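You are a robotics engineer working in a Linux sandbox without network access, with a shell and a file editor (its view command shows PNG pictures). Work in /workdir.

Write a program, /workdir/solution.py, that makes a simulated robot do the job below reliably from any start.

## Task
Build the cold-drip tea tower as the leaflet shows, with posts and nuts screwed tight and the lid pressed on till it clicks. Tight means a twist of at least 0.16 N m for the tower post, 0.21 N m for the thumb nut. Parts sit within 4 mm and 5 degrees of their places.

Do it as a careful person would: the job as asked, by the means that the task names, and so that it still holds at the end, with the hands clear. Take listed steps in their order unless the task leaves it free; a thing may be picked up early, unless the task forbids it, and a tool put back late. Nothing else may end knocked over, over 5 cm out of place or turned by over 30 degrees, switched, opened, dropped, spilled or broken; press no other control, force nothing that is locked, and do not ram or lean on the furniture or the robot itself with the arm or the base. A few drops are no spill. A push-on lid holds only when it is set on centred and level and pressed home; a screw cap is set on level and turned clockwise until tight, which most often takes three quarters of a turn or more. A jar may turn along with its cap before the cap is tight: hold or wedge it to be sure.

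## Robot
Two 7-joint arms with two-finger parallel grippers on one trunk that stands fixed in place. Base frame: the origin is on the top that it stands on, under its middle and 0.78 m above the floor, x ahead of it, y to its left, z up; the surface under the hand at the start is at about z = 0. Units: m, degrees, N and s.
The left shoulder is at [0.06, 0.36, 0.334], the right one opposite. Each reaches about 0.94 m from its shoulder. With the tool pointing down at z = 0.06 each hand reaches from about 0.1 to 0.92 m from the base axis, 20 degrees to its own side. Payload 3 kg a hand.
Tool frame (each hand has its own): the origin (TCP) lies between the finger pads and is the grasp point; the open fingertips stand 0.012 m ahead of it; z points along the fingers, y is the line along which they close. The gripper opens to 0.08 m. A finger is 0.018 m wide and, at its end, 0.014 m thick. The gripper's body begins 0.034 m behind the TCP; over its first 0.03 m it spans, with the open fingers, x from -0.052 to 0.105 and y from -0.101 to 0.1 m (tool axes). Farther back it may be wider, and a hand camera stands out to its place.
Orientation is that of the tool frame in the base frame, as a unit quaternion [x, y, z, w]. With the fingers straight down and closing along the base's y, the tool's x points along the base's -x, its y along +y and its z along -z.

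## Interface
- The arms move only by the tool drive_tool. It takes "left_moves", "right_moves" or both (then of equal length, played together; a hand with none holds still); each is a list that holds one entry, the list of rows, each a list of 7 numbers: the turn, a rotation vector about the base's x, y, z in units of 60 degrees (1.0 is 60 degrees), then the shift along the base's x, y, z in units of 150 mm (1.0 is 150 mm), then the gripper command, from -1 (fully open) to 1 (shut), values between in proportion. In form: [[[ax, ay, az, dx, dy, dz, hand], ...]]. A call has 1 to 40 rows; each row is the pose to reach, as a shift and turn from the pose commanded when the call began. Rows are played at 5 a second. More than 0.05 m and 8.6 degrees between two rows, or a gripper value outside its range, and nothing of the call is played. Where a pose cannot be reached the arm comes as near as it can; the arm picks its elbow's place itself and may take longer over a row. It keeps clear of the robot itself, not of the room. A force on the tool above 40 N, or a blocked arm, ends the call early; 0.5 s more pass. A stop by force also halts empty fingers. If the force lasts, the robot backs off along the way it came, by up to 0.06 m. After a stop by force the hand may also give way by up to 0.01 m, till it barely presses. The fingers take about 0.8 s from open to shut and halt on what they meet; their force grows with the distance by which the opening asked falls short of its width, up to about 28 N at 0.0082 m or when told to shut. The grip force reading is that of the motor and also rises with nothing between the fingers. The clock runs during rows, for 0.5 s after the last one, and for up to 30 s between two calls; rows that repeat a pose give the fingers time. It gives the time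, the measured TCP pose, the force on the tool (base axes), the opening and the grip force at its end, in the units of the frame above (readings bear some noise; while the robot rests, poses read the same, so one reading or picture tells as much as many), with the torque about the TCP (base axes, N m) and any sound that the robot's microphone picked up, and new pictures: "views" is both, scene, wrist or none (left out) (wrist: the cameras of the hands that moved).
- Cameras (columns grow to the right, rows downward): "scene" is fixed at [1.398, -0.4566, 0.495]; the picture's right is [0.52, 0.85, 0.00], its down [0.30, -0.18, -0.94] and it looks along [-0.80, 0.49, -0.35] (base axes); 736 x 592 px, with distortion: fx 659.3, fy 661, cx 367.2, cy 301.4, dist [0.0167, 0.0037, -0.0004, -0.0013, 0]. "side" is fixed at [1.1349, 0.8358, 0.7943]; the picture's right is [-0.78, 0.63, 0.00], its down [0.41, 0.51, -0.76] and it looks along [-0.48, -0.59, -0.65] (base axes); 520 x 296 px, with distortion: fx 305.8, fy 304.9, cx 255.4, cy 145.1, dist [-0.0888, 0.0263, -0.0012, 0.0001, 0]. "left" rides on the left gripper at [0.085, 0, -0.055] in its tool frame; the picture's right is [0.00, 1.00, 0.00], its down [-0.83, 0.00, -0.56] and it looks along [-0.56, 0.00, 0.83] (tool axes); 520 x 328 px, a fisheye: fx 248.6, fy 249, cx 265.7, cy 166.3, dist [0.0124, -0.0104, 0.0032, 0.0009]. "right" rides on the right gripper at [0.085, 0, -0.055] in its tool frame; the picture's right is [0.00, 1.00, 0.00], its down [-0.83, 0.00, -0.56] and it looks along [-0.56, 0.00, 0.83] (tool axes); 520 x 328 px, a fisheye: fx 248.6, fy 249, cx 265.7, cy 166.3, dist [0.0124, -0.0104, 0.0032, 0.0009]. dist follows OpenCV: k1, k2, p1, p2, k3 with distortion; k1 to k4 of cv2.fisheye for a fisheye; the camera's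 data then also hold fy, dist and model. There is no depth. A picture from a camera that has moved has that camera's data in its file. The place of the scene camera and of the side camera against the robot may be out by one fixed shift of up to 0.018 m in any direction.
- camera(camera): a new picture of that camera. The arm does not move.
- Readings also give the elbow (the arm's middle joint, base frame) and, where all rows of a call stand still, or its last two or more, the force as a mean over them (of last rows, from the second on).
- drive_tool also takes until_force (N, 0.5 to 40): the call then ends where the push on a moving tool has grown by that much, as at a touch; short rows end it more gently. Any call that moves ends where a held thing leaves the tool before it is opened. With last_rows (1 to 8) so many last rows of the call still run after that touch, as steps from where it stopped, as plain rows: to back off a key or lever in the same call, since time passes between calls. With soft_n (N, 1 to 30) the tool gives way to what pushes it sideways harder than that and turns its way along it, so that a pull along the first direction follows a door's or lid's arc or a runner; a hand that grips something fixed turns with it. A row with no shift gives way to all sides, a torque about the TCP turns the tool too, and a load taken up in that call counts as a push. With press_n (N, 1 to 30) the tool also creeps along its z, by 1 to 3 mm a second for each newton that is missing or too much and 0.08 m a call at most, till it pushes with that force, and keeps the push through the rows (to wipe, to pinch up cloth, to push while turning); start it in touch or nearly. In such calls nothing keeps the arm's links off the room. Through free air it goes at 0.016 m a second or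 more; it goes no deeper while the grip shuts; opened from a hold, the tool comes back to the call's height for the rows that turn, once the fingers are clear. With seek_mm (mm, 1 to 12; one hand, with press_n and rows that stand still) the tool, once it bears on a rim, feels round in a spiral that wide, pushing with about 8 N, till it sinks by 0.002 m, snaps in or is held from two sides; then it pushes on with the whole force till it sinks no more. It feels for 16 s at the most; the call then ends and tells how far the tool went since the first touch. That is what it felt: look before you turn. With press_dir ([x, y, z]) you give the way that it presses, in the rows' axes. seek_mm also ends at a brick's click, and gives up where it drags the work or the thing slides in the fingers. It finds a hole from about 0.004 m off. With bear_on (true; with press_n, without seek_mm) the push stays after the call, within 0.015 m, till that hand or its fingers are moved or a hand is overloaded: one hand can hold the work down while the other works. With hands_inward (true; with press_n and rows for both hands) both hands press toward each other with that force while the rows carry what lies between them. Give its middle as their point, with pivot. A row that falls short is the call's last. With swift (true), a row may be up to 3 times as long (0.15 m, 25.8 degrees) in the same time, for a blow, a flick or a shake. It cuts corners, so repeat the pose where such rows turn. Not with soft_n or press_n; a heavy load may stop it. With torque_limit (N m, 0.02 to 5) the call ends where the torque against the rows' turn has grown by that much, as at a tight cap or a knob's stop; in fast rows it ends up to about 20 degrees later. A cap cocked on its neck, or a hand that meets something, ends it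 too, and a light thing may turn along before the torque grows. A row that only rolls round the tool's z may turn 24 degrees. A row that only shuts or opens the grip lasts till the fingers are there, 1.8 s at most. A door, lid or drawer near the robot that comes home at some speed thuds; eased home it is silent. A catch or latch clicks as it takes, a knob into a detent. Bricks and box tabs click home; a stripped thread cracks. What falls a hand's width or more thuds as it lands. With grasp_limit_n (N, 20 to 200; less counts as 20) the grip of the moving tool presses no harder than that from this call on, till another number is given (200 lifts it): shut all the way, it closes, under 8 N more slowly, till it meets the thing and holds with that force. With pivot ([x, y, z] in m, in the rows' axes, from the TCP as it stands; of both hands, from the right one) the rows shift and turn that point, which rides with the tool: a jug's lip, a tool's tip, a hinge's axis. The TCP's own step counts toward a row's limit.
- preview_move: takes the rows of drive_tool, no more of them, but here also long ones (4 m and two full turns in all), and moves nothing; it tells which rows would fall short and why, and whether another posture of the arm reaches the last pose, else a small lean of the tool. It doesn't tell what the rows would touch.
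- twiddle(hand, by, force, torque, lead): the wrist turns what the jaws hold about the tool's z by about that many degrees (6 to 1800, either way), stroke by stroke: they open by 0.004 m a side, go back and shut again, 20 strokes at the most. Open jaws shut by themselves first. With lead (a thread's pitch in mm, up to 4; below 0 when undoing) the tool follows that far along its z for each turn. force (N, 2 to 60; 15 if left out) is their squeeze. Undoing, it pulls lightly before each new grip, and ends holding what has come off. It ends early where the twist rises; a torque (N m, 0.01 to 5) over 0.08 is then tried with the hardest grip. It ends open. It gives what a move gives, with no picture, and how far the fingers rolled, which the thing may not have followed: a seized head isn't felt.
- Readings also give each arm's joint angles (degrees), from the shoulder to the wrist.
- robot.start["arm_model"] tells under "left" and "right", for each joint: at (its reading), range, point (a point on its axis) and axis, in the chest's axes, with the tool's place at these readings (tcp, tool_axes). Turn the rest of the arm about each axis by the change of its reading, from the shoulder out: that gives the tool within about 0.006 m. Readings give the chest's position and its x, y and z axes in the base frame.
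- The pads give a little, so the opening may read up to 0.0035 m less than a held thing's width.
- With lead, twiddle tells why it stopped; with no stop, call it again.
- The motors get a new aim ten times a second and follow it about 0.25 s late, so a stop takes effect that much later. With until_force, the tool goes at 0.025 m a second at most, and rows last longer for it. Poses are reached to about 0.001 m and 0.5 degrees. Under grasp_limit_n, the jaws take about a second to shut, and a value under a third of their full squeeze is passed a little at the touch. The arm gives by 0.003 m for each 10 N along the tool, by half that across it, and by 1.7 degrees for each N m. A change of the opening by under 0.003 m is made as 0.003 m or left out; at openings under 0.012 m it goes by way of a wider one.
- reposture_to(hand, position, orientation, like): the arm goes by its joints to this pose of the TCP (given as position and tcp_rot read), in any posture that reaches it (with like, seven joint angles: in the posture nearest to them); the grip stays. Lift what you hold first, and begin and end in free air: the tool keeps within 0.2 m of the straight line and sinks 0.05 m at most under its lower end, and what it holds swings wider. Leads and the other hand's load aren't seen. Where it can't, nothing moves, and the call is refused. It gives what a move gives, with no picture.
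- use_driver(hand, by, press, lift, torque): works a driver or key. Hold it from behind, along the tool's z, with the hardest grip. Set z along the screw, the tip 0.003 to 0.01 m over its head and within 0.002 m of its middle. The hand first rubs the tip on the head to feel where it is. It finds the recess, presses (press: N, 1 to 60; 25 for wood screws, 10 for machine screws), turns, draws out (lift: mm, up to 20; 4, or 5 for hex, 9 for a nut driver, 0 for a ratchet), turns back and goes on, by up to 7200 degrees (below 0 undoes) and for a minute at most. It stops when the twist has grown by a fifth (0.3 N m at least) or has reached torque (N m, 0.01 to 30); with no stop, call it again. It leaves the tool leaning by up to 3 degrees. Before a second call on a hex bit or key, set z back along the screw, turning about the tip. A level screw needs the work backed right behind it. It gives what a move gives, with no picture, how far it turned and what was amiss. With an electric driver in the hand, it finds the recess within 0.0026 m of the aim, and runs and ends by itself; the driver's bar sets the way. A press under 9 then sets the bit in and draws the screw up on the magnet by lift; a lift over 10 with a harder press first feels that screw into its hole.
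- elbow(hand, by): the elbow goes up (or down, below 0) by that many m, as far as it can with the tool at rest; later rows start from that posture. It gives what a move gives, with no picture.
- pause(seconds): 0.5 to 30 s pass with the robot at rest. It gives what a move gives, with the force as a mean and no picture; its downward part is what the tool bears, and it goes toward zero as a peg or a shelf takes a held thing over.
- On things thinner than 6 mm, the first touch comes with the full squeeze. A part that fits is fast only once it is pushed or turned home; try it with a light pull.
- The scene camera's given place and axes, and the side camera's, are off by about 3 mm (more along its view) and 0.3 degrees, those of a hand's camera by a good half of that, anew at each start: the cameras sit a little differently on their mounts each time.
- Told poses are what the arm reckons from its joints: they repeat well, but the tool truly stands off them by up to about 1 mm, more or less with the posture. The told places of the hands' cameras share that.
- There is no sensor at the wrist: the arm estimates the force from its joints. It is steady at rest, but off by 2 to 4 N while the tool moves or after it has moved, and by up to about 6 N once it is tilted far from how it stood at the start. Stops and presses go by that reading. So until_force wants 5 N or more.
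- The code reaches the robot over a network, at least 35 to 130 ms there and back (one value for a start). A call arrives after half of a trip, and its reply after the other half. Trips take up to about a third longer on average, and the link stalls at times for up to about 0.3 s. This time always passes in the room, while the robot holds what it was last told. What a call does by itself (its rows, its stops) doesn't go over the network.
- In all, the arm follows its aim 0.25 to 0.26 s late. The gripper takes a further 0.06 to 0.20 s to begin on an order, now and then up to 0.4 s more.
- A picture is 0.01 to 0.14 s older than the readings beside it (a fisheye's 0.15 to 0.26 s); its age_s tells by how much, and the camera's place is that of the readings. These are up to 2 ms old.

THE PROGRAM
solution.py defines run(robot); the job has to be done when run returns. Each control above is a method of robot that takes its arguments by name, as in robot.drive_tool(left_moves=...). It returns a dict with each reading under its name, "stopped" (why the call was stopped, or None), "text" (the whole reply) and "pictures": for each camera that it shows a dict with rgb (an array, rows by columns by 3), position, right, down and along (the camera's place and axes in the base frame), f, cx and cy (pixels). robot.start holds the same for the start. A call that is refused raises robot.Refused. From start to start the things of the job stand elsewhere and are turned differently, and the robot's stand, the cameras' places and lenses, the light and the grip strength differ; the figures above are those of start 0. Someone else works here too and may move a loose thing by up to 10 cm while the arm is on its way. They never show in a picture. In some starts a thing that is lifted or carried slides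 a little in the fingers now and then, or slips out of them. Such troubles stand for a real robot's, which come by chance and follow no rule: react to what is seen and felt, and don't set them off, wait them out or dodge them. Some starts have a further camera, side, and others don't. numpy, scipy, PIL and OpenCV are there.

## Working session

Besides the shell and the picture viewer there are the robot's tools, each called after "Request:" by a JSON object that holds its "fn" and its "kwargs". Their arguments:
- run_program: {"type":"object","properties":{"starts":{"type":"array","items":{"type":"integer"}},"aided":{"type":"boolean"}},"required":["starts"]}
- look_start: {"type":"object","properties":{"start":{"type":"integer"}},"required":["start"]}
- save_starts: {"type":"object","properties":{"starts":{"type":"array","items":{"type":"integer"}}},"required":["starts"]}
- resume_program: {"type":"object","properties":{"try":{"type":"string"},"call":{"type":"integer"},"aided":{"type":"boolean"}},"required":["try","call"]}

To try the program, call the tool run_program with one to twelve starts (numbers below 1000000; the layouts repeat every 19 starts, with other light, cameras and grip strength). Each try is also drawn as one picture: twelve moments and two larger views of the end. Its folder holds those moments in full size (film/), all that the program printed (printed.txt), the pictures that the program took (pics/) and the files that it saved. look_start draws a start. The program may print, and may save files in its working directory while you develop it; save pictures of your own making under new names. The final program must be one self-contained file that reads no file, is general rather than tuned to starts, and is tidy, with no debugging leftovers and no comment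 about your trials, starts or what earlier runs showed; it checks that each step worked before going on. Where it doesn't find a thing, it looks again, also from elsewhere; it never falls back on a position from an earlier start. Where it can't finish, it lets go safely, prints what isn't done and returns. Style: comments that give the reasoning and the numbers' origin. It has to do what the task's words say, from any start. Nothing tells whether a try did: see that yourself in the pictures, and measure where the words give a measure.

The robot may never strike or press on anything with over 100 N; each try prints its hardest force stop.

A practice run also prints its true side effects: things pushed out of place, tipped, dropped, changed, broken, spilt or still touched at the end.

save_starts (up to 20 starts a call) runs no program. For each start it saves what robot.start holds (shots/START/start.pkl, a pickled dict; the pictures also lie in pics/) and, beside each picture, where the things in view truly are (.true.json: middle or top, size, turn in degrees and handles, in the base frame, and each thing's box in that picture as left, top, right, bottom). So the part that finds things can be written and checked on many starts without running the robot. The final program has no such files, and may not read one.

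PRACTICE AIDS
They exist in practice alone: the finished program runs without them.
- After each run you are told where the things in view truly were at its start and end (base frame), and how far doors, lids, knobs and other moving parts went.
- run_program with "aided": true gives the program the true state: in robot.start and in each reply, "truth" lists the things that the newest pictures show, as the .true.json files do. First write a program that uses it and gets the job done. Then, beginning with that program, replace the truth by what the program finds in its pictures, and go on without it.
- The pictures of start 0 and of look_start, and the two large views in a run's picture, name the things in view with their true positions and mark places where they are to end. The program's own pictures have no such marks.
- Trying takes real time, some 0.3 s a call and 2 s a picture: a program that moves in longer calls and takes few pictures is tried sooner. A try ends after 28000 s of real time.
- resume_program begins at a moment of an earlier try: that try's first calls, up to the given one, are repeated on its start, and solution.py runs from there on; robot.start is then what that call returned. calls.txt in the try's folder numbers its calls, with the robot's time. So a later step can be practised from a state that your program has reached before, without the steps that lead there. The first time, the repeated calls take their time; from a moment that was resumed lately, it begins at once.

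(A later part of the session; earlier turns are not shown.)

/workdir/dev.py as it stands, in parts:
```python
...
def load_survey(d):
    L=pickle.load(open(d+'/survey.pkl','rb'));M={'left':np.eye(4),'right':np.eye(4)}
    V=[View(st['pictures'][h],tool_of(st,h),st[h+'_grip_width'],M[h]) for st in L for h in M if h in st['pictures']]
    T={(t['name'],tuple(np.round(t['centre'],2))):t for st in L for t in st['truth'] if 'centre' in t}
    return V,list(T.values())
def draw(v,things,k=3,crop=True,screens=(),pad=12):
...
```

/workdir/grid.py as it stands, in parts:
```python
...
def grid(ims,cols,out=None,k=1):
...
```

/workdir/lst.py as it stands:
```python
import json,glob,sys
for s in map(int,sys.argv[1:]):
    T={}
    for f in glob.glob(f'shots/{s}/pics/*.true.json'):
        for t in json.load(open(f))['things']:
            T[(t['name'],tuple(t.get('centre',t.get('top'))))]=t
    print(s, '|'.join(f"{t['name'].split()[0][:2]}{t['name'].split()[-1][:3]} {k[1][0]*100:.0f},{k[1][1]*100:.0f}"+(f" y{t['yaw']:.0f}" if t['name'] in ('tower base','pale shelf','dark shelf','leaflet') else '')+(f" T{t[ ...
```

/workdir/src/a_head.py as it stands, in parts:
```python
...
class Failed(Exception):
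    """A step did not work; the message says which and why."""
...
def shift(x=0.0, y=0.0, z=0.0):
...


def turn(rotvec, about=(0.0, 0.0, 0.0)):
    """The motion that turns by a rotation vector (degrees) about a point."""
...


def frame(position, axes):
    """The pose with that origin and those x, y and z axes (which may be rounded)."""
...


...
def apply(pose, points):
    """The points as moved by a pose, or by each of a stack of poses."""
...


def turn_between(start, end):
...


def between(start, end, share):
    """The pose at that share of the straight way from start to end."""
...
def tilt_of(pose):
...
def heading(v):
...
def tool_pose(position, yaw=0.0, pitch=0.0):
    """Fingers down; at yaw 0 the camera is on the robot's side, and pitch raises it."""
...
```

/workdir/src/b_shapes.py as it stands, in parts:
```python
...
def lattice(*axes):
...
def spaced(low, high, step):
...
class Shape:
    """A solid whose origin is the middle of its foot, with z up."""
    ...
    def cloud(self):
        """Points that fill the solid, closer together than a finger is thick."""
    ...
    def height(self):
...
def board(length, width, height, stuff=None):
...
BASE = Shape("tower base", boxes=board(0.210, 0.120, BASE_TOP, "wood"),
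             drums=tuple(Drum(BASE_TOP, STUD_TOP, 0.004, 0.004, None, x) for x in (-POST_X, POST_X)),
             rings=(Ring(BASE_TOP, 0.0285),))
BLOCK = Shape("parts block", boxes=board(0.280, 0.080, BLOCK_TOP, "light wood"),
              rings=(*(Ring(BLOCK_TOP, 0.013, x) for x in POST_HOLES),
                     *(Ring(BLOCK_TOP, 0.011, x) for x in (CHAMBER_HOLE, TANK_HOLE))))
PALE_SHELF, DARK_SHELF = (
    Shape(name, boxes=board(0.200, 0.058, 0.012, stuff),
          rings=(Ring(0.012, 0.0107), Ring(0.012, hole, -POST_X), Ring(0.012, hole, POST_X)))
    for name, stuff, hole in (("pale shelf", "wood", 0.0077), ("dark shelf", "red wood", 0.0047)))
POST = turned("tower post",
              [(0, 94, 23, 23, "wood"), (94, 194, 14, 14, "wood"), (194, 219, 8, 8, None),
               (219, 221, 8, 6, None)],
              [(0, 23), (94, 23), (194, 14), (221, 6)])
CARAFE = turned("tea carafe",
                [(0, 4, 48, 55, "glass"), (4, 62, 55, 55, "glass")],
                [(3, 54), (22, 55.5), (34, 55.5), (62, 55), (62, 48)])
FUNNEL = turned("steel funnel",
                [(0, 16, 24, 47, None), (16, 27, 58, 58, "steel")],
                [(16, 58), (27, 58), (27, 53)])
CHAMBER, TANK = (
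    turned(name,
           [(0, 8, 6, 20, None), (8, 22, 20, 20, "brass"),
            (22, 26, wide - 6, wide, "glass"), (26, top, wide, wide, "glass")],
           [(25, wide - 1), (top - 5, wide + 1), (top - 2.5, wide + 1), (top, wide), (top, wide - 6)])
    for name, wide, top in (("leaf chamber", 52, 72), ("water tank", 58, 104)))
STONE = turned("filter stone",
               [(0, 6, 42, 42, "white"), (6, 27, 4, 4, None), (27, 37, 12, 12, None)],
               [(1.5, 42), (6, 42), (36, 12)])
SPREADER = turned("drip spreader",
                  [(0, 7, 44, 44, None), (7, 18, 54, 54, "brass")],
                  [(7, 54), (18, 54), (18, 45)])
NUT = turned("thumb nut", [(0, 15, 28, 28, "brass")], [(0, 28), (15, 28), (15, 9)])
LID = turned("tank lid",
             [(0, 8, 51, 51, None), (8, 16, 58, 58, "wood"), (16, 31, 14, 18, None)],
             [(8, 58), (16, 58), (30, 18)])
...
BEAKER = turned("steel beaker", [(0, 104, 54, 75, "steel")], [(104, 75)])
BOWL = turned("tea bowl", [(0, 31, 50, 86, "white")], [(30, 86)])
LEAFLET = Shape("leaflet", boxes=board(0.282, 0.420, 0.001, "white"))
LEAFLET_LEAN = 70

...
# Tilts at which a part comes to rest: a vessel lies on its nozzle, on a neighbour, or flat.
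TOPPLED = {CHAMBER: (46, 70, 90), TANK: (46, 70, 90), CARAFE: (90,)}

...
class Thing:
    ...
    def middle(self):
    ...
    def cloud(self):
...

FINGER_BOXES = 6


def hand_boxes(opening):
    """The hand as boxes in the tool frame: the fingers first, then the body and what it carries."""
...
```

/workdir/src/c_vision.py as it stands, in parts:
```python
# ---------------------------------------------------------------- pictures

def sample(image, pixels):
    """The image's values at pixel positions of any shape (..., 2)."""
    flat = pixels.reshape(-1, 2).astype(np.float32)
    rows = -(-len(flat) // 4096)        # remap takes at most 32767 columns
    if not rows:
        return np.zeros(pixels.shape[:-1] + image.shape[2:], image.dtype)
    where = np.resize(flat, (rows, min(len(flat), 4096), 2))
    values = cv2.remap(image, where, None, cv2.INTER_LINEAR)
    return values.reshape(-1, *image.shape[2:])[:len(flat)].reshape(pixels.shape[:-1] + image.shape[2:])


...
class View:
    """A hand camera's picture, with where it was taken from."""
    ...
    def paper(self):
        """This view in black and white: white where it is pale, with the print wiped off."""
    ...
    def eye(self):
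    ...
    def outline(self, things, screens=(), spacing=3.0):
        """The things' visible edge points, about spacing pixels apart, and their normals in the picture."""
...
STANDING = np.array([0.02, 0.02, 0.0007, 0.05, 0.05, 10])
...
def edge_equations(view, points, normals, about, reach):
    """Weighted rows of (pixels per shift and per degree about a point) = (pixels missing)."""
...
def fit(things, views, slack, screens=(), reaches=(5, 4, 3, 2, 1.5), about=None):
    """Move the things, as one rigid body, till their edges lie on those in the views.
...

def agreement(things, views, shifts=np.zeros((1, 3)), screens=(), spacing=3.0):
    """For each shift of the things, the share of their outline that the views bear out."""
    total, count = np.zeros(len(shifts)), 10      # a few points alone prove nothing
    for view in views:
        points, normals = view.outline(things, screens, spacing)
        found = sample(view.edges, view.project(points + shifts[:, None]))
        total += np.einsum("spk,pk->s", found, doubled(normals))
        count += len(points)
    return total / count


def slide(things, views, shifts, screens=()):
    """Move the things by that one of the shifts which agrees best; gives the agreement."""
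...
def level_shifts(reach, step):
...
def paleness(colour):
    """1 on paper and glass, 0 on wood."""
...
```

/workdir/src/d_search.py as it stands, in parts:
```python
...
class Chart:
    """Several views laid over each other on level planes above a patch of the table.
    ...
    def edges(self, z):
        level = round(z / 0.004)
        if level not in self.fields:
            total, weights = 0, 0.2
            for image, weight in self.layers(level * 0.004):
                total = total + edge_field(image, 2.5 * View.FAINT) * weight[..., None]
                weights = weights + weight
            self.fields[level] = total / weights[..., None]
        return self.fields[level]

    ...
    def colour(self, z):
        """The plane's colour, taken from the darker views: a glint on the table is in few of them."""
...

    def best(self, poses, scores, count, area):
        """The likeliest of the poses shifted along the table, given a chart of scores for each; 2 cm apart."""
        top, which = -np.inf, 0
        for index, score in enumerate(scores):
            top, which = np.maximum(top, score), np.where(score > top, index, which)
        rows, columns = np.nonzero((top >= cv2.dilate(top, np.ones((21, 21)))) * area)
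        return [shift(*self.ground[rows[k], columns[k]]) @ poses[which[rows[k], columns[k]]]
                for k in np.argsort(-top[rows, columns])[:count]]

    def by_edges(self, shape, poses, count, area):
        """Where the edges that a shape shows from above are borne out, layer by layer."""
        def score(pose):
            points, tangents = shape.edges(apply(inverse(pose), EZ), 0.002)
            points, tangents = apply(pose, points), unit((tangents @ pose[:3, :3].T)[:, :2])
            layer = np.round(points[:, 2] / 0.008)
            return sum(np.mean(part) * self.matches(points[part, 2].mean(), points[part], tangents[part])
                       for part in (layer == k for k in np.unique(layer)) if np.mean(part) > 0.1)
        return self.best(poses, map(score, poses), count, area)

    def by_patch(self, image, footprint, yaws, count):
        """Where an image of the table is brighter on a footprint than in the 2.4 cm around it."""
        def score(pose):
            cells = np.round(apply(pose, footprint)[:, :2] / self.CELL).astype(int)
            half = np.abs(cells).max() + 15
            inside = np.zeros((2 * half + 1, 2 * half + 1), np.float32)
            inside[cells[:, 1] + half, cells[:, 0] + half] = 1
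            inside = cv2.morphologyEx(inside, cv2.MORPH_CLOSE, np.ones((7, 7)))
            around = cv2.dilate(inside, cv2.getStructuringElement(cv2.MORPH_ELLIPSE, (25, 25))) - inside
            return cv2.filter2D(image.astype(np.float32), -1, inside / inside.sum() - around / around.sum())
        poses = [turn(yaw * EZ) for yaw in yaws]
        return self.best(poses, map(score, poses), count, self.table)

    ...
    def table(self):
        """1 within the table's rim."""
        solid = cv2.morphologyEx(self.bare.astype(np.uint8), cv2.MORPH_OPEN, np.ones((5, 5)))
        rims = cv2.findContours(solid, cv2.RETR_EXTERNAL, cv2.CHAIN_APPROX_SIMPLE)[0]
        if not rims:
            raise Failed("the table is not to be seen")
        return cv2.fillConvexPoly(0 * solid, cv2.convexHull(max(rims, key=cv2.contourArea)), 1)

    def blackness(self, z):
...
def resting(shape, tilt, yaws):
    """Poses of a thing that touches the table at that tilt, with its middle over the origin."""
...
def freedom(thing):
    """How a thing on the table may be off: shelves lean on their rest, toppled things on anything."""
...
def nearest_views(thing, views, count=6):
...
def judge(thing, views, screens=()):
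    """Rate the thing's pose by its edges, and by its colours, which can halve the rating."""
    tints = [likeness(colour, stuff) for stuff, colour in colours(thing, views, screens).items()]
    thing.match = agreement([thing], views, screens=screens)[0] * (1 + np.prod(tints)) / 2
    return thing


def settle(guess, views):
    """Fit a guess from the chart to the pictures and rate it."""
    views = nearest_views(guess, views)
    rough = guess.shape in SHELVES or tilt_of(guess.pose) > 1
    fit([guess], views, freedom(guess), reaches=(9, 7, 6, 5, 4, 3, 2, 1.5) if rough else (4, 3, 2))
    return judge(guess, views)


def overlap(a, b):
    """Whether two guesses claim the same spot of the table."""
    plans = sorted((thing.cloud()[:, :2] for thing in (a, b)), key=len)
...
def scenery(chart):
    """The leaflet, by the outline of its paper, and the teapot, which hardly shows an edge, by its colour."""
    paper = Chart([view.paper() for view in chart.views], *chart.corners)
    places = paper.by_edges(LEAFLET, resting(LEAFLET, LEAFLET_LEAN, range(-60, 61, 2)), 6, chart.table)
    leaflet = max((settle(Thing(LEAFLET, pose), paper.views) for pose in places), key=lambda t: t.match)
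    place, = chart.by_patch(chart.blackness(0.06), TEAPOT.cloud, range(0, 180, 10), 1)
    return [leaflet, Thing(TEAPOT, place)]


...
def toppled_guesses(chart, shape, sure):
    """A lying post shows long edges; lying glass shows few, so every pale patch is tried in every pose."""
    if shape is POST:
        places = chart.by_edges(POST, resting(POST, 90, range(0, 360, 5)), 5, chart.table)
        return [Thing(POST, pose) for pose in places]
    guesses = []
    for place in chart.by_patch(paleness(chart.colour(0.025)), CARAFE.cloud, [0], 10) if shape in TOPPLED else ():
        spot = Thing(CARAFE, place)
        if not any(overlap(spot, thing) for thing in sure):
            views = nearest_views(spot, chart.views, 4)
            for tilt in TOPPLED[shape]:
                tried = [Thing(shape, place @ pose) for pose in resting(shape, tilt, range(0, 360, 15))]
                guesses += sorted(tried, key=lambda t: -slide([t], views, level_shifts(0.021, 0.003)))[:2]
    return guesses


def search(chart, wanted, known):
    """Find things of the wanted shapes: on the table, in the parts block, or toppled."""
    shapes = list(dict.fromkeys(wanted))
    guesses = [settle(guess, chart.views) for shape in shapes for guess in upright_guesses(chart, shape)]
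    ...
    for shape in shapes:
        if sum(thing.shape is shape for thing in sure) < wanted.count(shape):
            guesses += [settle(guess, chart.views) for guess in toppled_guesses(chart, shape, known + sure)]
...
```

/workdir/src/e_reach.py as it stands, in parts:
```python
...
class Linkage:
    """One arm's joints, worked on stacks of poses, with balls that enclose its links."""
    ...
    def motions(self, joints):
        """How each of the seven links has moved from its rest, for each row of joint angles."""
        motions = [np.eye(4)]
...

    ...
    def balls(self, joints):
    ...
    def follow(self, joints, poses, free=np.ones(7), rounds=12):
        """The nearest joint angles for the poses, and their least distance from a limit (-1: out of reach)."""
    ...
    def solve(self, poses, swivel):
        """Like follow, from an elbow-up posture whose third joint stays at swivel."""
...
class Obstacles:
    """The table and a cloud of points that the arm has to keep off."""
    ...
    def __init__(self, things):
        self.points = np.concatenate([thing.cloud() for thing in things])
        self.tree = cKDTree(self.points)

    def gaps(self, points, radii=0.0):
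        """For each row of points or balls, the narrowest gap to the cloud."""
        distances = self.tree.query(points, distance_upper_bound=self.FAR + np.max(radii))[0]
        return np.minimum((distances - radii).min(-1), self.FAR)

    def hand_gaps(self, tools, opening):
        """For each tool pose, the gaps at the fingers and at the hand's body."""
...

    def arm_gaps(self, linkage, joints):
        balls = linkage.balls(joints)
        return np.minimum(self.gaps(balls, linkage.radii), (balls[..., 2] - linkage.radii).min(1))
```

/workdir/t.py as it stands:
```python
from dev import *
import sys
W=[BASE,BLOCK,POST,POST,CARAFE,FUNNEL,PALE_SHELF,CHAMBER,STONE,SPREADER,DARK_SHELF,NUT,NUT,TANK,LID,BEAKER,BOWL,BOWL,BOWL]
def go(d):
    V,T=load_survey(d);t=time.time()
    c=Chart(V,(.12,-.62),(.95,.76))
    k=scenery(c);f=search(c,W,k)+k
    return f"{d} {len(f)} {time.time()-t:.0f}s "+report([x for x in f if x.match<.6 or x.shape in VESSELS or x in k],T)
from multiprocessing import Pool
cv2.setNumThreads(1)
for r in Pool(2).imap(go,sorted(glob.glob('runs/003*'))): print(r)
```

```bash
cd /workdir && cat > t2.py <<'E'
from dev import *
ims=[]
for d in ['runs/003_start19','runs/003_start27']:
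    V,T=load_survey(d)
    t=[t for t in T if 'leaflet' in t['name']][0]
    th=Thing(LEAFLET,shift(*t['centre'][:2])@turn((t['yaw']-90)*EZ)@shift(.048)@resting(LEAFLET,70,[0])[0])
    vs=nearest_views(th,V)
    print([round(agreement([th],[v.paper()])[0],2) for v in vs])
    for v in vs[0:4:3]: ims+=[draw(v,[th],1.5,False),draw(v.paper(),[th],1.5,False)]
grid(ims,4,'v/a.png',.5)
E
python t2.py
```

```text
[np.float64(0.27), np.float64(0.34), np.float64(0.71), np.float64(0.4), np.float64(0.62), np.float64(0.54)]
[np.float64(0.41), np.float64(0.48), np.float64(0.41), np.float64(0.0), np.float64(0.0), np.float64(0.0)]
```

View /workdir/v/a.png

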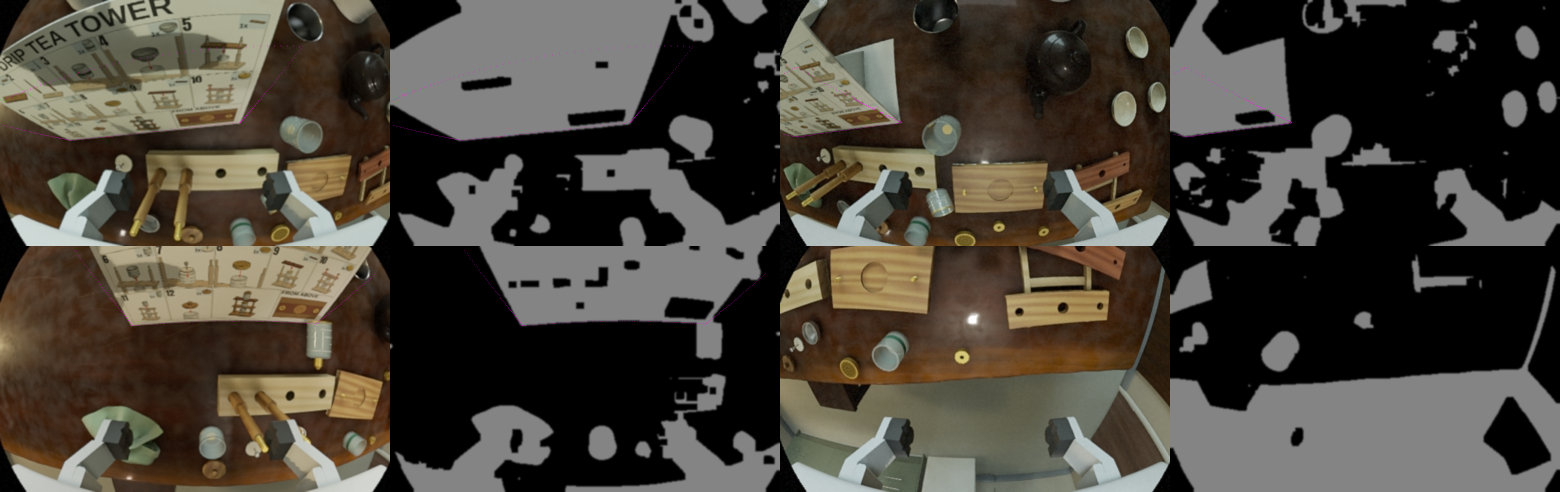

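```bash
cd /workdir && sed -i 's/board(0.282, 0.420, 0.001, "white"))/board(0.297, 0.420, 0.001, "white"))       # an A3 sheet on a stand/; s/LEAFLET_LEAN = 70/LEAFLET_LEAN = 62/' src/b_shapes.py && cat > t2.py <<'E'
from dev import *
for d in sorted(glob.glob('runs/003*')):
    V,T=load_survey(d)
    t=[t for t in T if 'leaflet' in t['name']][0]
    th=Thing(LEAFLET,shift(*t['centre'][:2])@turn((t['yaw']-90)*EZ)@shift(.0965-.0697)@resting(LEAFLET,62,[0])[0])
    vs=[v.paper() for v in nearest_views(th,V)];p=th.middle
    a=agreement([th],vs)
    fit([th],vs,LOOSE);print(a,agreement([th],vs),tilt_of(th.pose),th.middle-p)
    c=Chart(V,(.12,-.62),(.95,.76));l=scenery(c)[0];print('   ',l.match,l.middle-p)
E
python t2.py
```

```text
[0.6151] [0.7045] 60.432412212607815 [-0.0024 -0.0022  0.0016]
    0.36547695548581643 [-0.0058 -0.0055  0.0042]
[0.6063] [0.6649] 59.69113073988044 [-0.0048 -0.0006  0.0058]
    0.3226221492614392 [0.357  0.7755 0.0009]
[0.4237] [0.5227] 59.980819898881954 [-0.0074 -0.0003  0.0058]
    0.3269518932112807 [0.4097 0.485  0.0001]
[0.6371] [0.6524] 60.155813977612596 [-0.0044 -0.0016  0.0039]
    0.3175753919491366 [ 0.4012  0.6736 -0.0003]
[0.595] [0.6849] 59.835401302810205 [-0.0038  0.0006  0.0026]
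    0.08474230003430863 [ 0.3291  0.1179 -0.    ]
[0.5182] [0.6513] 60.2285620775296 [-0.0064 -0.0023  0.0067]
    0.4091507185919785 [ 0.3939  0.6696 -0.0006]
```

```bash
cd /workdir && sed -i 's/board(0.297, 0.420, 0.001, "white"))  .*/board(0.305, 0.420, 0.001, "white"))/; s/LEAFLET_LEAN = 62/LEAFLET_LEAN = 60/' src/b_shapes.py && python - <<'E'
s=open('src/d_search.py').read()
s=s.replace(", count, area)",", count)").replace("* area)","* self.table)").replace("count, self.table)","count)").replace(", chart.table)",")")
s=s.replace("self.fields[level] = total / weights[..., None]","self.fields[level] = total * (self.table / weights)[..., None]")
s=s.replace("""*chart.corners)
""","""*chart.corners)
    paper.table = cv2.erode(chart.table, np.ones((15, 15)))     # the floor beyond the rim is pale too
""")
open('src/d_search.py','w').write(s)
E
python t.py
```

```text
runs/003_start19 21 32s tank 72 [-2,-2,1]; cham 55 [-1,-2,1 T45/46]; post 47 [1,-2,-1]; post 44 [0,-1,-1]; beak 25 [?]; leaf 71 [22,1,3 T60/0]; teap 0 [-1,-7,-48]
runs/003_start20 19 31s post 49 [0,0,1]; tank 47 [1,0,1 T91/90]; cham 45 [0,0,2]; post 41 [-1,-1,0]; beak 25 [?]; leaf 26 [399,-55,-1 T60/0]; teap 0 [5,29,-48]
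runs/003_start23 21 33s nut 58 [-3,-1,-1]; tank 57 [-5,-2,-1 T66/67]; post 54 [-3,0,1]; post 50 [-3,0,1]; cham 46 [-4,-2,2 T46/46]; beak 32 [-4,0,-1]; leaf 60 [19,-1,4 T60/0]; teap 0 [-3,4,-48]
runs/003_start27 20 30s cham 78 [0,-1,1]; post 49 [0,-1,1]; tank 47 [-2,-1,0 T89/90]; beak 40 [?]; post 38 [0,-1,1]; leaf 32 [425,622,-1 T59/0]; teap 0 [5,13,-48]
runs/003_start31 18 27s post 48 [1,-1,-1]; post 48 [0,-1,-1]; tank 38 [-531,428,-4 T110/75]; beak 28 [?]; cham 25 [-239,209,-10 T74/90]; leaf 9 [363,6,-1 T59/0]; teap 0 [-7,7,-48]
runs/003_start32 21 20s cham 70 [-4,-2,2]; tank 54 [-3,-1,2]; post 48 [-4,-2,2]; post 48 [-4,-2,2]; beak 26 [?]; leaf 66 [18,-3,6 T60/0]; teap 0 [-10,8,15]
```

```bash
cd /workdir && python - <<'E'
s=open('src/d_search.py').read()
s=s.replace('''        """1 within the table's rim."""''','''        """1 within the table's rim; on the robot's side it goes on to the end of the chart."""''')
s=s.replace('''        return cv2.fillConvexPoly(0 * solid, cv2.convexHull(max(rims, key=cv2.contourArea)), 1)
''','''        rim = max(rims, key=cv2.contourArea)
        return cv2.fillConvexPoly(0 * solid, cv2.convexHull(np.vstack([rim, rim * np.int32([0, 1])])), 1)

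    def clear_of(self, things):
        """0 under the things, 1 elsewhere."""
        clear = np.ones(self.ground.shape[:2], np.uint8)
        for thing in things:
            cells = (thing.cloud() - self.ground[0, 0])[:, :2] / self.CELL
            cv2.fillConvexPoly(clear, cv2.convexHull(cells.astype(np.int32)), 0)
        return clear
''')
i=s.index('    guesses = []\n    for place in chart.by_patch(paleness');j=s.index('def search(')
s=s[:i]+'''    guesses = []
    pale = paleness(chart.colour(0.025)) * chart.table * chart.clear_of(sure)
    for place, tilt in product(chart.by_patch(pale, CARAFE.cloud, [0], 6), TOPPLED.get(shape, ())):
        tried = [Thing(shape, place @ pose) for pose in resting(shape, tilt, range(0, 360, 15))]
        views = nearest_views(tried[0], chart.views, 4)
        guesses += sorted(tried, key=lambda thing: -slide([thing], views, level_shifts(0.024, 0.003)))[:2]
    return guesses


'''+s[j:]
s=s.replace("for place, tilt in product(chart.by_patch(pale, CARAFE.cloud, [0], 6), TOPPLED.get(shape, ())):","for place, tilt in product(chart.by_patch(pale, CARAFE.cloud, [0], 6), TOPPLED[shape]):")
s=s.replace("if sum(thing.shape is shape for thing in sure) < wanted.count(shape):","if shape in TOPPLED and sum(thing.shape is shape for thing in sure) < wanted.count(shape):")
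open('src/d_search.py','w').write(s)
s=open('src/b_shapes.py').read()
s=s.replace("CARAFE: (90,)}","CARAFE: (90,), POST: (90,)}")
open('src/b_shapes.py','w').write(s)
E
python t.py
```

```text
runs/003_start19 21 30s tank 72 [-2,-2,1]; cham 56 [-1,-2,1 T45/46]; post 47 [1,-2,-1]; post 44 [0,-1,-1]; beak 25 [?]; leaf 71 [22,1,3 T60/0]; teap 0 [-1,-7,-48]
runs/003_start20 20 31s post 49 [0,0,1]; tank 48 [1,0,1 T91/90]; cham 45 [0,0,2]; post 41 [-1,-1,0]; beak 28 [?]; leaf 26 [399,-55,-1 T60/0]; teap 0 [27,-9,-48]
runs/003_start23 21 35s nut 58 [-3,-1,-1]; tank 57 [-5,-2,-1 T66/67]; post 54 [-3,0,1]; post 50 [-3,0,1]; cham 46 [-4,-2,2 T46/46]; beak 32 [-4,0,-1]; leaf 60 [19,-1,4 T60/0]; teap 0 [-3,4,-48]
runs/003_start27 20 31s cham 78 [0,-1,1]; post 49 [0,-1,1]; tank 47 [-2,-1,0 T89/90]; beak 40 [?]; post 38 [0,-1,1]; leaf 32 [425,622,-1 T59/0]; teap 0 [5,13,-48]
runs/003_start31 18 32s post 48 [1,-1,-1]; post 48 [0,-1,-1]; tank 38 [-531,428,-4 T110/75]; cham 31 [-510,331,6 T67/90]; beak 28 [?]; leaf 9 [363,6,-1 T59/0]; teap 0 [-7,7,-48]
runs/003_start32 21 19s cham 70 [-4,-2,2]; tank 54 [-3,-1,2]; post 48 [-4,-2,2]; post 48 [-4,-2,2]; beak 26 [?]; leaf 66 [18,-3,6 T60/0]; teap 0 [-10,8,15]
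```

```bash
cd /workdir && cat > t2.py <<'E'
from dev import *
for d in ['runs/003_start20','runs/003_start31']:
    V,T=load_survey(d)
    t=[t for t in T if 'leaflet' in t['name']][0];print(t['centre'],t['yaw'])
    chart=Chart(V,(.12,-.62),(.95,.76))
    paper = Chart([view.paper() for view in chart.views], *chart.corners)
    paper.table = cv2.erode(chart.table, np.ones((15, 15)))
    for p in paper.by_edges(LEAFLET, resting(LEAFLET, LEAFLET_LEAN, range(-60, 61, 2)), 6):
        print(p[:2,3],heading(p[:3,2]),settle(Thing(LEAFLET,p),paper.views).match)
    print(paper.fields.keys())
E
python t2.py
```

```text
[0.263, -0.356, 0.133] 101.0
[ 0.6536 -0.212 ] 0.0 0.12670767006260392
[ 0.6536 -0.322 ] 0.0 0.11580772110558357
[ 0.4556 -0.2761] 10.0 0.08607576193708996
[ 0.6556 -0.376 ] 0.0 0.1767887786816162
[ 0.6556 -0.404 ] 0.0 0.26192224162258965
[ 0.6556 -0.444 ] 0.0 0.21079329031634841
dict_keys([0, 66])
[0.309, -0.324, 0.133] 88.0
[ 0.6696 -0.208 ] 0.0 0.08825097264614636
[ 0.4516 -0.25  ] 0.0 0.05496932142663554
[ 0.4516 -0.224 ] 0.0 0.06307847904407006
[ 0.7796 -0.174 ] 0.0 0.05027211566718549
[ 0.4496 -0.31  ] 0.0 0.042561680434531075
[ 0.6696 -0.316 ] 0.0 0.08848721033010724
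dict_keys([0, 66])
```

```bash
cd /workdir && python - <<'E'
s=open('src/d_search.py').read()
s=s.replace("for part in (layer == k for k in np.unique(layer)) if","for part in (layer == k for k in range(16)) if")
s=s.replace('are borne out, layer by layer."""','are borne out, in layers up to 0.12 m."""')
open('src/d_search.py','w').write(s)
E
python t.py
```

```text
runs/003_start19 21 28s tank 72 [-2,-2,1]; cham 56 [-1,-2,1 T45/46]; post 47 [1,-2,-1]; post 44 [0,-1,-1]; beak 25 [?]; leaf 71 [22,1,3 T60/0]; teap 0 [-1,-7,-48]
runs/003_start20 20 29s post 49 [0,0,1]; tank 48 [1,0,1 T91/90]; cham 45 [0,0,2]; post 41 [-1,-1,0]; leaf 56 [21,2,0 T59/0]; teap 0 [27,-9,-48]
runs/003_start23 21 32s nut 58 [-3,-1,-1]; tank 57 [-5,-2,-1 T66/67]; post 54 [-3,0,1]; post 50 [-3,0,1]; cham 46 [-4,-2,2 T46/46]; beak 32 [-4,0,-1]; leaf 46 [18,-16,2 T59/0]; teap 0 [-3,4,-48]
runs/003_start27 20 28s cham 78 [0,-1,1]; tank 54 [-268,-157,22 T56/90]; post 49 [0,-1,1]; post 38 [0,-1,1]; leaf 47 [20,-15,-1 T59/0]; teap 0 [5,13,-48]
runs/003_start31 21 34s cham 60 [2,-2,-1 T91/90]; tank 51 [2,-1,0 T74/75]; post 48 [1,-1,-1]; post 48 [0,-1,-1]; lid 33 [0,-2,-1]; beak 28 [?]; leaf 66 [22,0,2 T60/0]; teap 0 [-7,7,-48]
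runs/003_start32 21 18s cham 70 [-4,-2,2]; tank 54 [-3,-1,2]; post 48 [-4,-2,2]; post 48 [-4,-2,2]; beak 26 [?]; leaf 66 [18,-3,6 T59/0]; teap 0 [-10,8,15]
```

```bash
cd /workdir
python - <<'E'
s=open('src/d_search.py').read()
s=s.replace('''    return judge(guess, views)
''','''    judge(guess, views)
    if guess.shape.is_round and rough:      # a toppled thing that floats is a chance match
        guess.match *= 0.5 + 0.5 / (1 + (guess.cloud()[:, 2].min() / 0.008) ** 4)
    return guess
''')
s=s.replace(''' * (1 + np.prod(tints)) / 2
    return thing
''',''' * (1 + np.prod(tints)) / 2
''')
open('src/d_search.py','w').write(s)
s=open('src/c_vision.py').read()
s=s.replace('''def agreement(''','''def calibrate(things, views):
    """Correct one camera's mount, from its views of standing things from several sides.

    A camera that sits off its place shows a thing off to another side for each turn of the
    hand, whereas the thing stays put; that it stands on the table gives the camera's height.
    """
    mount = views[0].mount
    slack = np.array([0.002, 0.002, 0.003, 0.2, 0.2, 0.2])      # the mounts' stated scatter
    used = np.zeros(6)
    for reach in (5, 4, 3, 2, 2, 1.5, 1.5):
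        normal, wanted = np.eye(6), -used
        for thing in things:
            fit([thing], views, STANDING, things, reaches=(reach,))
            own, camera, miss = [np.eye(6)], [np.zeros((6, 6))], [-np.eye(6)[2] * thing.pose[2, 3] / STANDING[2]]
            for view in views:
                rows, missing = edge_equations(view, *view.outline([thing], things), thing.middle, reach)
                turns = rows[:, 3:] + np.radians(np.cross(thing.middle - view.eye, rows[:, :3]))
                own.append(rows * STANDING)
                camera.append(-np.hstack([rows[:, :3] @ view.pose[:3, :3], turns @ view.pose[:3, :3]]) * slack)
                miss.append(missing)
            own, camera, miss = map(np.concatenate, (own, camera, miss))
            camera -= own @ np.linalg.lstsq(own, camera)[0]     # leave out what moving the thing explains
            normal += camera.T @ camera
            wanted = wanted + camera.T @ miss
        used = used + np.linalg.solve(normal, wanted)
        mount[:] = shift(*(used * slack)[:3]) @ turn((used * slack)[3:])


def agreement(''',1)
open('src/c_vision.py','w').write(s)
s=open('src/e_reach.py').read()
s=s.replace('''        self.points = np.concatenate([thing.cloud() for thing in things])
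''','''        self.points = np.concatenate([np.zeros((1, 3)), *(thing.cloud() for thing in things)])
''')
s=s.replace('''the narrowest gap to the cloud."""''','''the narrowest gap to the cloud or the table."""''')
s=s.replace("np.minimum((distances - radii).min(-1), self.FAR)","np.minimum((np.minimum(distances, points[..., 2]) - radii).min(-1), self.FAR)")
i=s.index("\n    def arm_gaps")
s=s[:i]
open('src/e_reach.py','w').write(s)
E
cat > src/f_arm.py <<'E'
# ---------------------------------------------------------------- moving an arm

WIDE_OPEN = 0.08
Stance = namedtuple("Stance", "cost tool joints")


class Arm:
    """One arm: its readings, what it holds, and the ways to move it."""
    ROW_TIME, ROW_TURN, ROWS = 0.2, 8.0, 40     # what drive_tool allows, with a little to spare

    def __init__(self, robot, side):
        self.robot, self.side = robot, side
        chest = frame(robot.start["chest position"], robot.start["chest axes"])
        self.linkage = Linkage(robot.start["arm_model"][side], chest)
        self.mount = np.eye(4)      # the camera's true pose in its told frame
        self.asked = WIDE_OPEN      # the opening last asked for
        self.load = None            # the thing in the fingers
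        self.hold = None            # and its pose in the tool frame
        self.read(robot.start)

    def read(self, reply):
        def own(name):
            return np.array(reply[f"{self.side}_{name}"])
        self.reply = reply
        self.tool = frame(own("position"), Rotation.from_quat(own("tcp_rot")).as_matrix().T)
        self.joints, self.opening = own("joint angles"), float(own("grip_width"))
        self.force, self.torque = own("force"), own("torque")
        if self.load:
            self.load.pose = self.tool @ self.hold

    def drive(self, poses, openings=None, **options):
        """Play one row for each pose; gives whether the robot stopped early.

        Rows count from the pose last commanded. Counting them from the measured pose instead
        is the same in free air, and under load it keeps the push.
        """
        openings = np.broadcast_to(self.asked if openings is None else openings, len(poses))
        for first in range(0, len(poses), self.ROWS):
            rows = [[*turn_between(self.tool, pose) / 60, *(pose - self.tool)[:3, 3] / 0.15,
                     1 - 2 * opening / WIDE_OPEN]
                    for pose, opening in zip(poses[first:first + self.ROWS], openings[first:])]
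            self.read(self.robot.drive_tool(**{f"{self.side}_moves": [np.array(rows).tolist()]}, **options))
            self.asked = openings[first + len(rows) - 1]
            if self.reply["stopped"]:
                return True
        return False

    def way(self, *goals, speed=0.15):
        """Rows along straight lines through the goals."""
        poses = [self.tool]
        for goal in goals:
            start = poses[-1]
            count = int(1 + max(np.linalg.norm((goal - start)[:3, 3]) / (speed * self.ROW_TIME),
                                np.linalg.norm(turn_between(start, goal)) / self.ROW_TURN))
            poses += [between(start, goal, (k + 1) / count) for k in range(count)]
        return poses[1:]

    def move(self, *goals, speed=0.15, opening=None):
        """Go through free air, and make sure of arriving."""
        stopped = self.drive(self.way(*goals, speed=speed), opening)
        if stopped or np.linalg.norm((goals[-1] - self.tool)[:3, 3]) > 0.012:
            raise Failed(f"the {self.side} hand did not get where it was sent: {self.reply['stopped']}")

    def look(self):
        """A picture by a call of its own: one that came with a move could be older than the move's end."""
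        picture = self.robot.camera(camera=self.side)["pictures"][self.side]
        return View(picture, self.tool, self.opening, self.mount)

    def set_fingers(self, opening, **options):
        self.drive([self.tool] * 2, opening, **options)

    def stance(self, tools, obstacles, opening, extra=0.0):
        """The cheapest of these tool poses to come straight down on, or None if none is clear.

        Narrow gaps, joints near their limits and an elbow turned aside cost; extra is added.
        """
        tools = np.asarray(tools)
        swivels = np.repeat([0, -25, 25, -55, 55], len(tools))
        which = np.arange(len(swivels)) % len(tools)
        joints, spare = self.linkage.solve(tools[which], swivels)
        gap = Obstacles.FAR
        for rise in (0.0, 0.04, 0.08):
            risen, left = self.linkage.follow(joints, shift(z=rise) @ tools[which], rounds=4)
            spare = np.minimum(spare, left)
            gap = np.minimum(gap, obstacles.gaps(self.linkage.balls(risen), self.linkage.radii))
        costs = (np.broadcast_to(extra, len(tools))[which] + np.abs(swivels) / 100
                 + 4 * np.exp(-spare / 10) + 6 * np.exp(-gap / 0.01))
        best, judged = None, set()
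        for k in sorted(np.flatnonzero((spare > 3) & (gap > 0.005)), key=costs.__getitem__):
            if best and costs[k] > best.cost:
                break
            if which[k] not in judged:
                judged.add(which[k])
                column = [shift(z=rise) @ tools[which[k]] for rise in (0.0, 0.025, 0.06, 0.1)]
                fingers, body = obstacles.hand_gaps(column, opening).min(0)
                cost = costs[k] + 2 * np.exp(-fingers / 0.004) + 6 * np.exp(-body / 0.007)
                if fingers > 0.0005 and body > 0.004 and (not best or cost < best.cost):
                    best = Stance(cost, tools[which[k]], joints[k])
        return best

    def routes(self, stance, obstacles, least_rise):
        """Clear ways to a point above the stance, lowest first: the rise at the start, then the postures."""
        linkage = self.linkage
        hand = np.concatenate([lattice(*(spaced(a, b, 0.025) for a, b in zip(*box[:2])))
                               for box in hand_boxes(self.opening)])
        if self.load:
            hand = np.vstack([hand, apply(self.hold, self.load.shape.cloud[::3])])

        def gaps(joints):
            return np.minimum(obstacles.gaps(apply(linkage.tools(joints), hand)),
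                              obstacles.gaps(linkage.balls(joints), linkage.radii) + 0.012)

        def column(tool, joints, least):
            rises = np.arange(least, 0.42, 0.04)
            risen, spare = linkage.follow(joints, np.array([shift(z=rise) @ tool for rise in rises]))
            usable = np.logical_and.accumulate(spare >= 0) & (gaps(risen) > 0.025)
            return list(zip(rises[usable], risen[usable]))

        def clear(start, end):
            joints = np.linspace(start, end, 4 + int(np.abs(end - start).max() / 3))
            path = linkage.tools(joints)[:, :3, 3]
            stray = np.linalg.norm(path - np.linspace(path[0], path[-1], len(path)), axis=1).max()
            sag = min(path[0, 2], path[-1, 2]) - path[:, 2].min()
            return stray < 0.17 and sag < 0.03 and gaps(joints).min() > 0.025    # reposture_to allows 0.2, 0.05

        hoist = np.array([0, -1, 0, 0, 0, 1, 0])    # shoulder up and wrist down: the tool rises, upright
        ways = product(column(self.tool, self.joints, 0), column(stance.tool, stance.joints, least_rise),
                       (0, 8, 16, 28))
        for (rise, start), (_, end), arch in sorted(ways, key=lambda w: w[0][0] + w[1][0] + np.sqrt(w[2]) / 10):
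            postures = [start, (start + end) / 2 + arch * hoist, end] if arch else [start, end]
            if all(map(clear, postures, postures[1:])):
                yield rise, postures[1:]

    def travel(self, stance, obstacles, least_rise=0.0):
        """Rise, then swing by the joints to a point above the stance.

        Going by the joints keeps the elbow in the planned place; rows would let it wander.
        """
        for rise, postures in self.routes(stance, obstacles, least_rise):
            if rise:
                self.move(shift(z=rise) @ self.tool)
            for joints in postures:
                tool = self.linkage.tools(joints[None])[0]
                self.read(self.robot.reposture_to(
                    hand=self.side, position=tool[:3, 3].tolist(), like=joints.tolist(),
                    orientation=Rotation.from_matrix(tool[:3, :3]).as_quat().tolist()))
                if self.reply["stopped"]:
                    raise Failed(f"the {self.side} arm stopped on its way: {self.reply['stopped']}")
            return
        raise Failed(f"there is no clear way for the {self.side} arm")
E
cat > build.sh <<'E'
#!/bin/bash
# build.sh [extra files...] : concatenates src/*.py (+ extras) into solution.py
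cd /workdir
python - "$@" <<'P'
import glob,sys
open('solution.py','w').write('\n\n'.join(open(f).read().rstrip('\n')+'\n' for f in sorted(glob.glob('src/*.py'))+sys.argv[1:]))
P
python -c "import ast;ast.parse(open('solution.py').read())" && wc -l solution.py
E
chmod +x build.sh; python -c "
import sys;sys.path.insert(0,'/workdir')
from dev import *
s=pickle.load(open('shots/0/start.pkl','rb'))
for h in ('left','right'):
    L=Linkage(s['arm_model'][h],frame(s['chest position'],s['chest axes']))
    q=np.array([[0,30,0,100,0,50,0.]]);print(L.tools(q)[0,:3,2:].T.ravel(),L.tools(q+10*np.array([0,-1,0,0,0,1,0]))[0,:3,2:].T.ravel())
"
```

```text
[ 0.0002  0.     -1.      0.7246  0.3605  0.176 ] [ 0.0002  0.     -1.      0.7074  0.3605  0.2754]
[-0.      0.     -1.      0.7249 -0.3596  0.1761] [-0.      0.     -1.      0.7076 -0.3596  0.2755]
```

```bash
cd /workdir && python - <<'E'
s=open('src/f_arm.py').read()
i=s.index('    def look(self)');j=s.index('    def set_fingers')
s=s[:i]+'''    def look(self):
        """A picture by a call of its own: one that came with a move could be older than the move's end."""
        self.drive([self.tool], views="wrist")
        return View(self.reply["pictures"][self.side], self.tool, self.opening, self.mount)

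'''+s[j:]
open('src/f_arm.py','w').write(s)
E
cat > src/g_bench.py <<'E'
# ---------------------------------------------------------------- the table and what is on it

KIT = [BASE, POST, POST, CARAFE, FUNNEL, PALE_SHELF, CHAMBER, STONE, SPREADER, DARK_SHELF, NUT, NUT, TANK, LID]
BYSTANDERS = [BLOCK, BEAKER, BOWL, BOWL, BOWL]
IN_REACH = (0.12, -0.70), (0.98, 0.80)      # corners of the part of the table that is searched

# Where the right camera looks from (x, y, yaw), in three directions for the calibration;
# the left one's places mirror these about the middle of the searched part.
STATIONS = ((0.40, -0.28, 0), (0.66, -0.42, 0), (0.66, -0.12, 0), (0.55, -0.10, 90),
            (0.50, -0.12, 180), (0.54, -0.42, 180), (0.76, -0.27, 180))
STATION_HEIGHT, STATION_PITCH = 0.41, 20    # the fingers pass well over the leaflet, the tallest thing


class Bench:
    """Both arms and all that is known about the things on the table."""

    def __init__(self, robot):
        self.arms = [Arm(robot, side) for side in ("right", "left")]
        self.parked = set()
        self.loose = []         # parts still to be fitted, and things that only stand there
        self.tower = []         # the base and the parts on it

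    def obstacles(self, without=()):
        things = [thing for thing in self.loose + self.tower if thing not in without]
        if not things:          # before the first look, anything up to the leaflet's height may be anywhere
            things = [Thing(Shape("unknown", boxes=board(1.0, 1.6, 0)), shift(0.5, 0, 0.27))]
        return Obstacles(things)

    def park(self, arm):
        """Send an arm out to its own side, where it is in neither the way nor the view."""
        if arm not in self.parked:
            self.visit(arm, [tool_pose((0.36, 1.75 * arm.linkage.shoulder[1], 0.42))])
            self.parked.add(arm)

    def use(self, arm):
        """Only one arm is over the table at a time."""
        for other in self.arms:
            if other is not arm:
                self.park(other)
        self.parked.discard(arm)

    def visit(self, arm, tools):
        """Go to the best of these tool poses, or as low above it as is clear; gives whether there was one."""
        obstacles = self.obstacles(without=[arm.load])
        stance = arm.stance(tools, obstacles, arm.opening)
        if stance:
            arm.travel(stance, obstacles)
        return bool(stance)

    def overview(self, arm):
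        self.use(arm)
        views = []
        for x, y, yaw in STATIONS:
            if arm.side == "left":
                y, yaw = np.sum(IN_REACH, 0)[1] - y, -yaw
            if self.visit(arm, [tool_pose((x, y, STATION_HEIGHT), yaw, STATION_PITCH) @ shift(*-CAMERA)]):
                views.append(arm.look())
        return views

    def survey(self):
        """Look over the whole table and find all that is not yet on the tower."""
        views = [self.overview(arm) for arm in self.arms]
        chart = Chart(sum(views, []), *IN_REACH)
        wanted = KIT + BYSTANDERS
        for part in self.tower:
            wanted.remove(part.shape)
        fixtures = scenery(chart)
        self.loose = fixtures + search(chart, wanted, fixtures + self.tower)
        standing = [thing for thing in self.loose if thing.match > 0.5 and freedom(thing) is STANDING
                    and thing.shape in KIT + [BLOCK] and thing.pose[2, 3] < 0.003 and thing.shape is not POST]
        for own in views:
            calibrate(standing, own)
E
python - <<'E'
s=open('/workdir/src/b_shapes.py').read()
s=s.replace("FINGER_BOXES = 6\n","CAMERA = np.array([0.085, 0, -0.055])       # in the tool frame\nFINGER_BOXES = 6\n")
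open('/workdir/src/b_shapes.py','w').write(s)
E
cat > devhook.py <<'E'
# ==== DEV HOOK
import sys,pickle,time,traceback
LOG=[];TRUTH={};TAG=['']
np.set_printoptions(precision=4,suppress=True,linewidth=200)
cv2.setNumThreads(1)
_look=Arm.look
def _devlook(self):
    v=_look(self);p=dict(self.reply['pictures'][self.side]);p['rgb']=cv2.imencode('.png',p['rgb'])[1]
    f=sys._getframe(1);tag=[]
    while f and len(tag)<5: tag.append(f.f_code.co_name);f=f.f_back
    b=BENCH[0];v.truth=self.reply.get('truth',[]);v.n=len(LOG)
    LOG.append(0)
    with open('log.pkl','ab') as o: pickle.dump(dict(pic=p,side=self.side,tool=self.tool,opening=self.opening,mount=self.mount.copy(),truth=v.truth,tag=tag+TAG,
        things=[(t.name,t.pose.copy(),'load' if t is self.load else 'tower' if t in b.tower else 'loose') for t in b.loose+b.tower]),o)
    return v
Arm.look=_devlook
BENCH=[];_init=Bench.__init__
def _devinit(self,robot): _init(self,robot);BENCH.append(self)
Bench.__init__=_devinit
class Spy:
    def __init__(s,r): s.r=r;s.start=r.start;s.Refused=r.Refused;s.n=0
    def __getattr__(s,k):
        def f(**kw):
            s.n+=1;r=getattr(s.r,k)(**kw);h=kw.get('hand') or ('left' if 'left_moves' in kw else 'right')
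            fr=sys._getframe(1);tag=[]
            while fr and len(tag)<4:
                if fr.f_code.co_name not in('drive','_devlook'): tag.append(fr.f_code.co_name)
                fr=fr.f_back
            ex={a:b for a,b in r.items() if not a.startswith(('left_','right_','chest')) and a not in('text','pictures','truth','clock') and b is not None}
            print(f"#{s.n} t{r['clock']:.0f} {'<'.join(tag)} {h[0]} {r[h+'_position']} F{r[h+'_force']} T{r[h+'_torque']} w{r[h+'_grip_width']} g{r[h+'_grip_force']} q{np.round(r[h+'_joint angles']).astype(int).tolist()} {ex or ''}",file=CALLS,flush=True)
            return r
        return f
_run=globals().get('run')
def run(robot):
    global CALLS,SPY
    CALLS=open('spy.txt','w');out=sys.stdout;sys.stdout=open('log.txt','w',buffering=1);t=time.time();SPY=Spy(robot)
    try: (globals().get('probe') or _run)(SPY)
    except Exception: traceback.print_exc(file=sys.stdout);print(traceback.format_exc()[-400:],file=out)
    finally: sys.stdout=out
    print('real %.0f s'%(time.time()-t),open('log.txt').read()[-200:])
E
cat > p_orbit.py <<'E'
def probe(robot):
    b=Bench(robot);b.survey()
    for a in b.arms: print(a.side,a.mount[:3,3]*1000,turn_between(np.eye(4),a.mount))
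    print([(t.name,round(t.match,2)) for t in b.loose])
    for a in b.arms[::-1]:
        b.use(a)
        for t in b.loose:
            if t.shape in KIT+[BLOCK] and (t.middle[1]>0)==(a.side=='left') and t is [x for x in b.loose if x.shape is t.shape][0]:
                TAG[:]=[t.name]
                for yaw,h in ((0,.03),(60,.09),(120,.03),(180,.09),(240,.03),(300,.09)):
                    p=t.middle*(1,1,0)+(0,0,t.cloud()[:,2].max()+h)
                    try:
                        if b.visit(a,[tool_pose(p,yaw+d) for d in (0,-15,15)]): a.look()
                    except (Failed,robot.Refused) as e: print(t.name,e)
E
./build.sh devhook.py p_orbit.py; python lst.py 2 3 5 6 7; df -h . | tail -1
```

```text
1193 solution.py
2 dashe 57,52 y87|drspr 79,-18|fisto 68,-17|lecha 69,-25|lelea 37,-24 y79|pashe 71,55 y-78 T6|stfun 70,-9|talid 68,-0|tecar 52,11|telid 35,28|thnut 70,36|thnut 76,22|tobas 65,20 y80|topos 57,-15|topos 58,-20|watan 56,1
3 dashe 61,41 y97|drspr 83,-29|fisto 77,-17|lecha 74,-36|pashe 77,50 y68|shres 65,42|stfun 80,5|talid 82,-9|tecar 73,-8|telid 40,18|thnut 65,24|thnut 72,22|tobas 66,7 y91|topos 62,-35|topos 63,-29|watan 52,-7
5 dashe 61,49 y58|drspr 78,10|fisto 66,-32|lecha 47,2|lelea 37,-29 y84|pashe 68,44 y58|stfun 71,-13|talid 77,-23|tecar 70,-5|telid 35,23|thnut 59,29|thnut 80,31|tobas 63,14 y93|topos 55,-28|topos 55,-23|watan 56,-7
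6 dashe 59,45 y50|drspr 76,4|fisto 69,-9|lecha 56,-8|lelea 39,-18 y92|pashe 74,44 y-79 T9|stfun 67,-24|talid 79,-14|tecar 72,20|telid 35,33|thnut 69,29|thnut 80,17|tobas 55,21 y-91|topos 57,-15|topos 57,-20|watan 67,5
7 dashe 58,48 y97|drspr 81,1|fisto 73,-1|lecha 74,-12|lelea 37,-24 y94|pashe 66,52 y102|pablo 56,-9|stfun 44,9|talid 78,-24|tecar 57,-31|thnut 64,33|thnut 71,10|tobas 60,17 y88|topos 55,-20|topos 55,-15|watan 74,28
/dev/vda        252G  1.7G   80G   3% /
```

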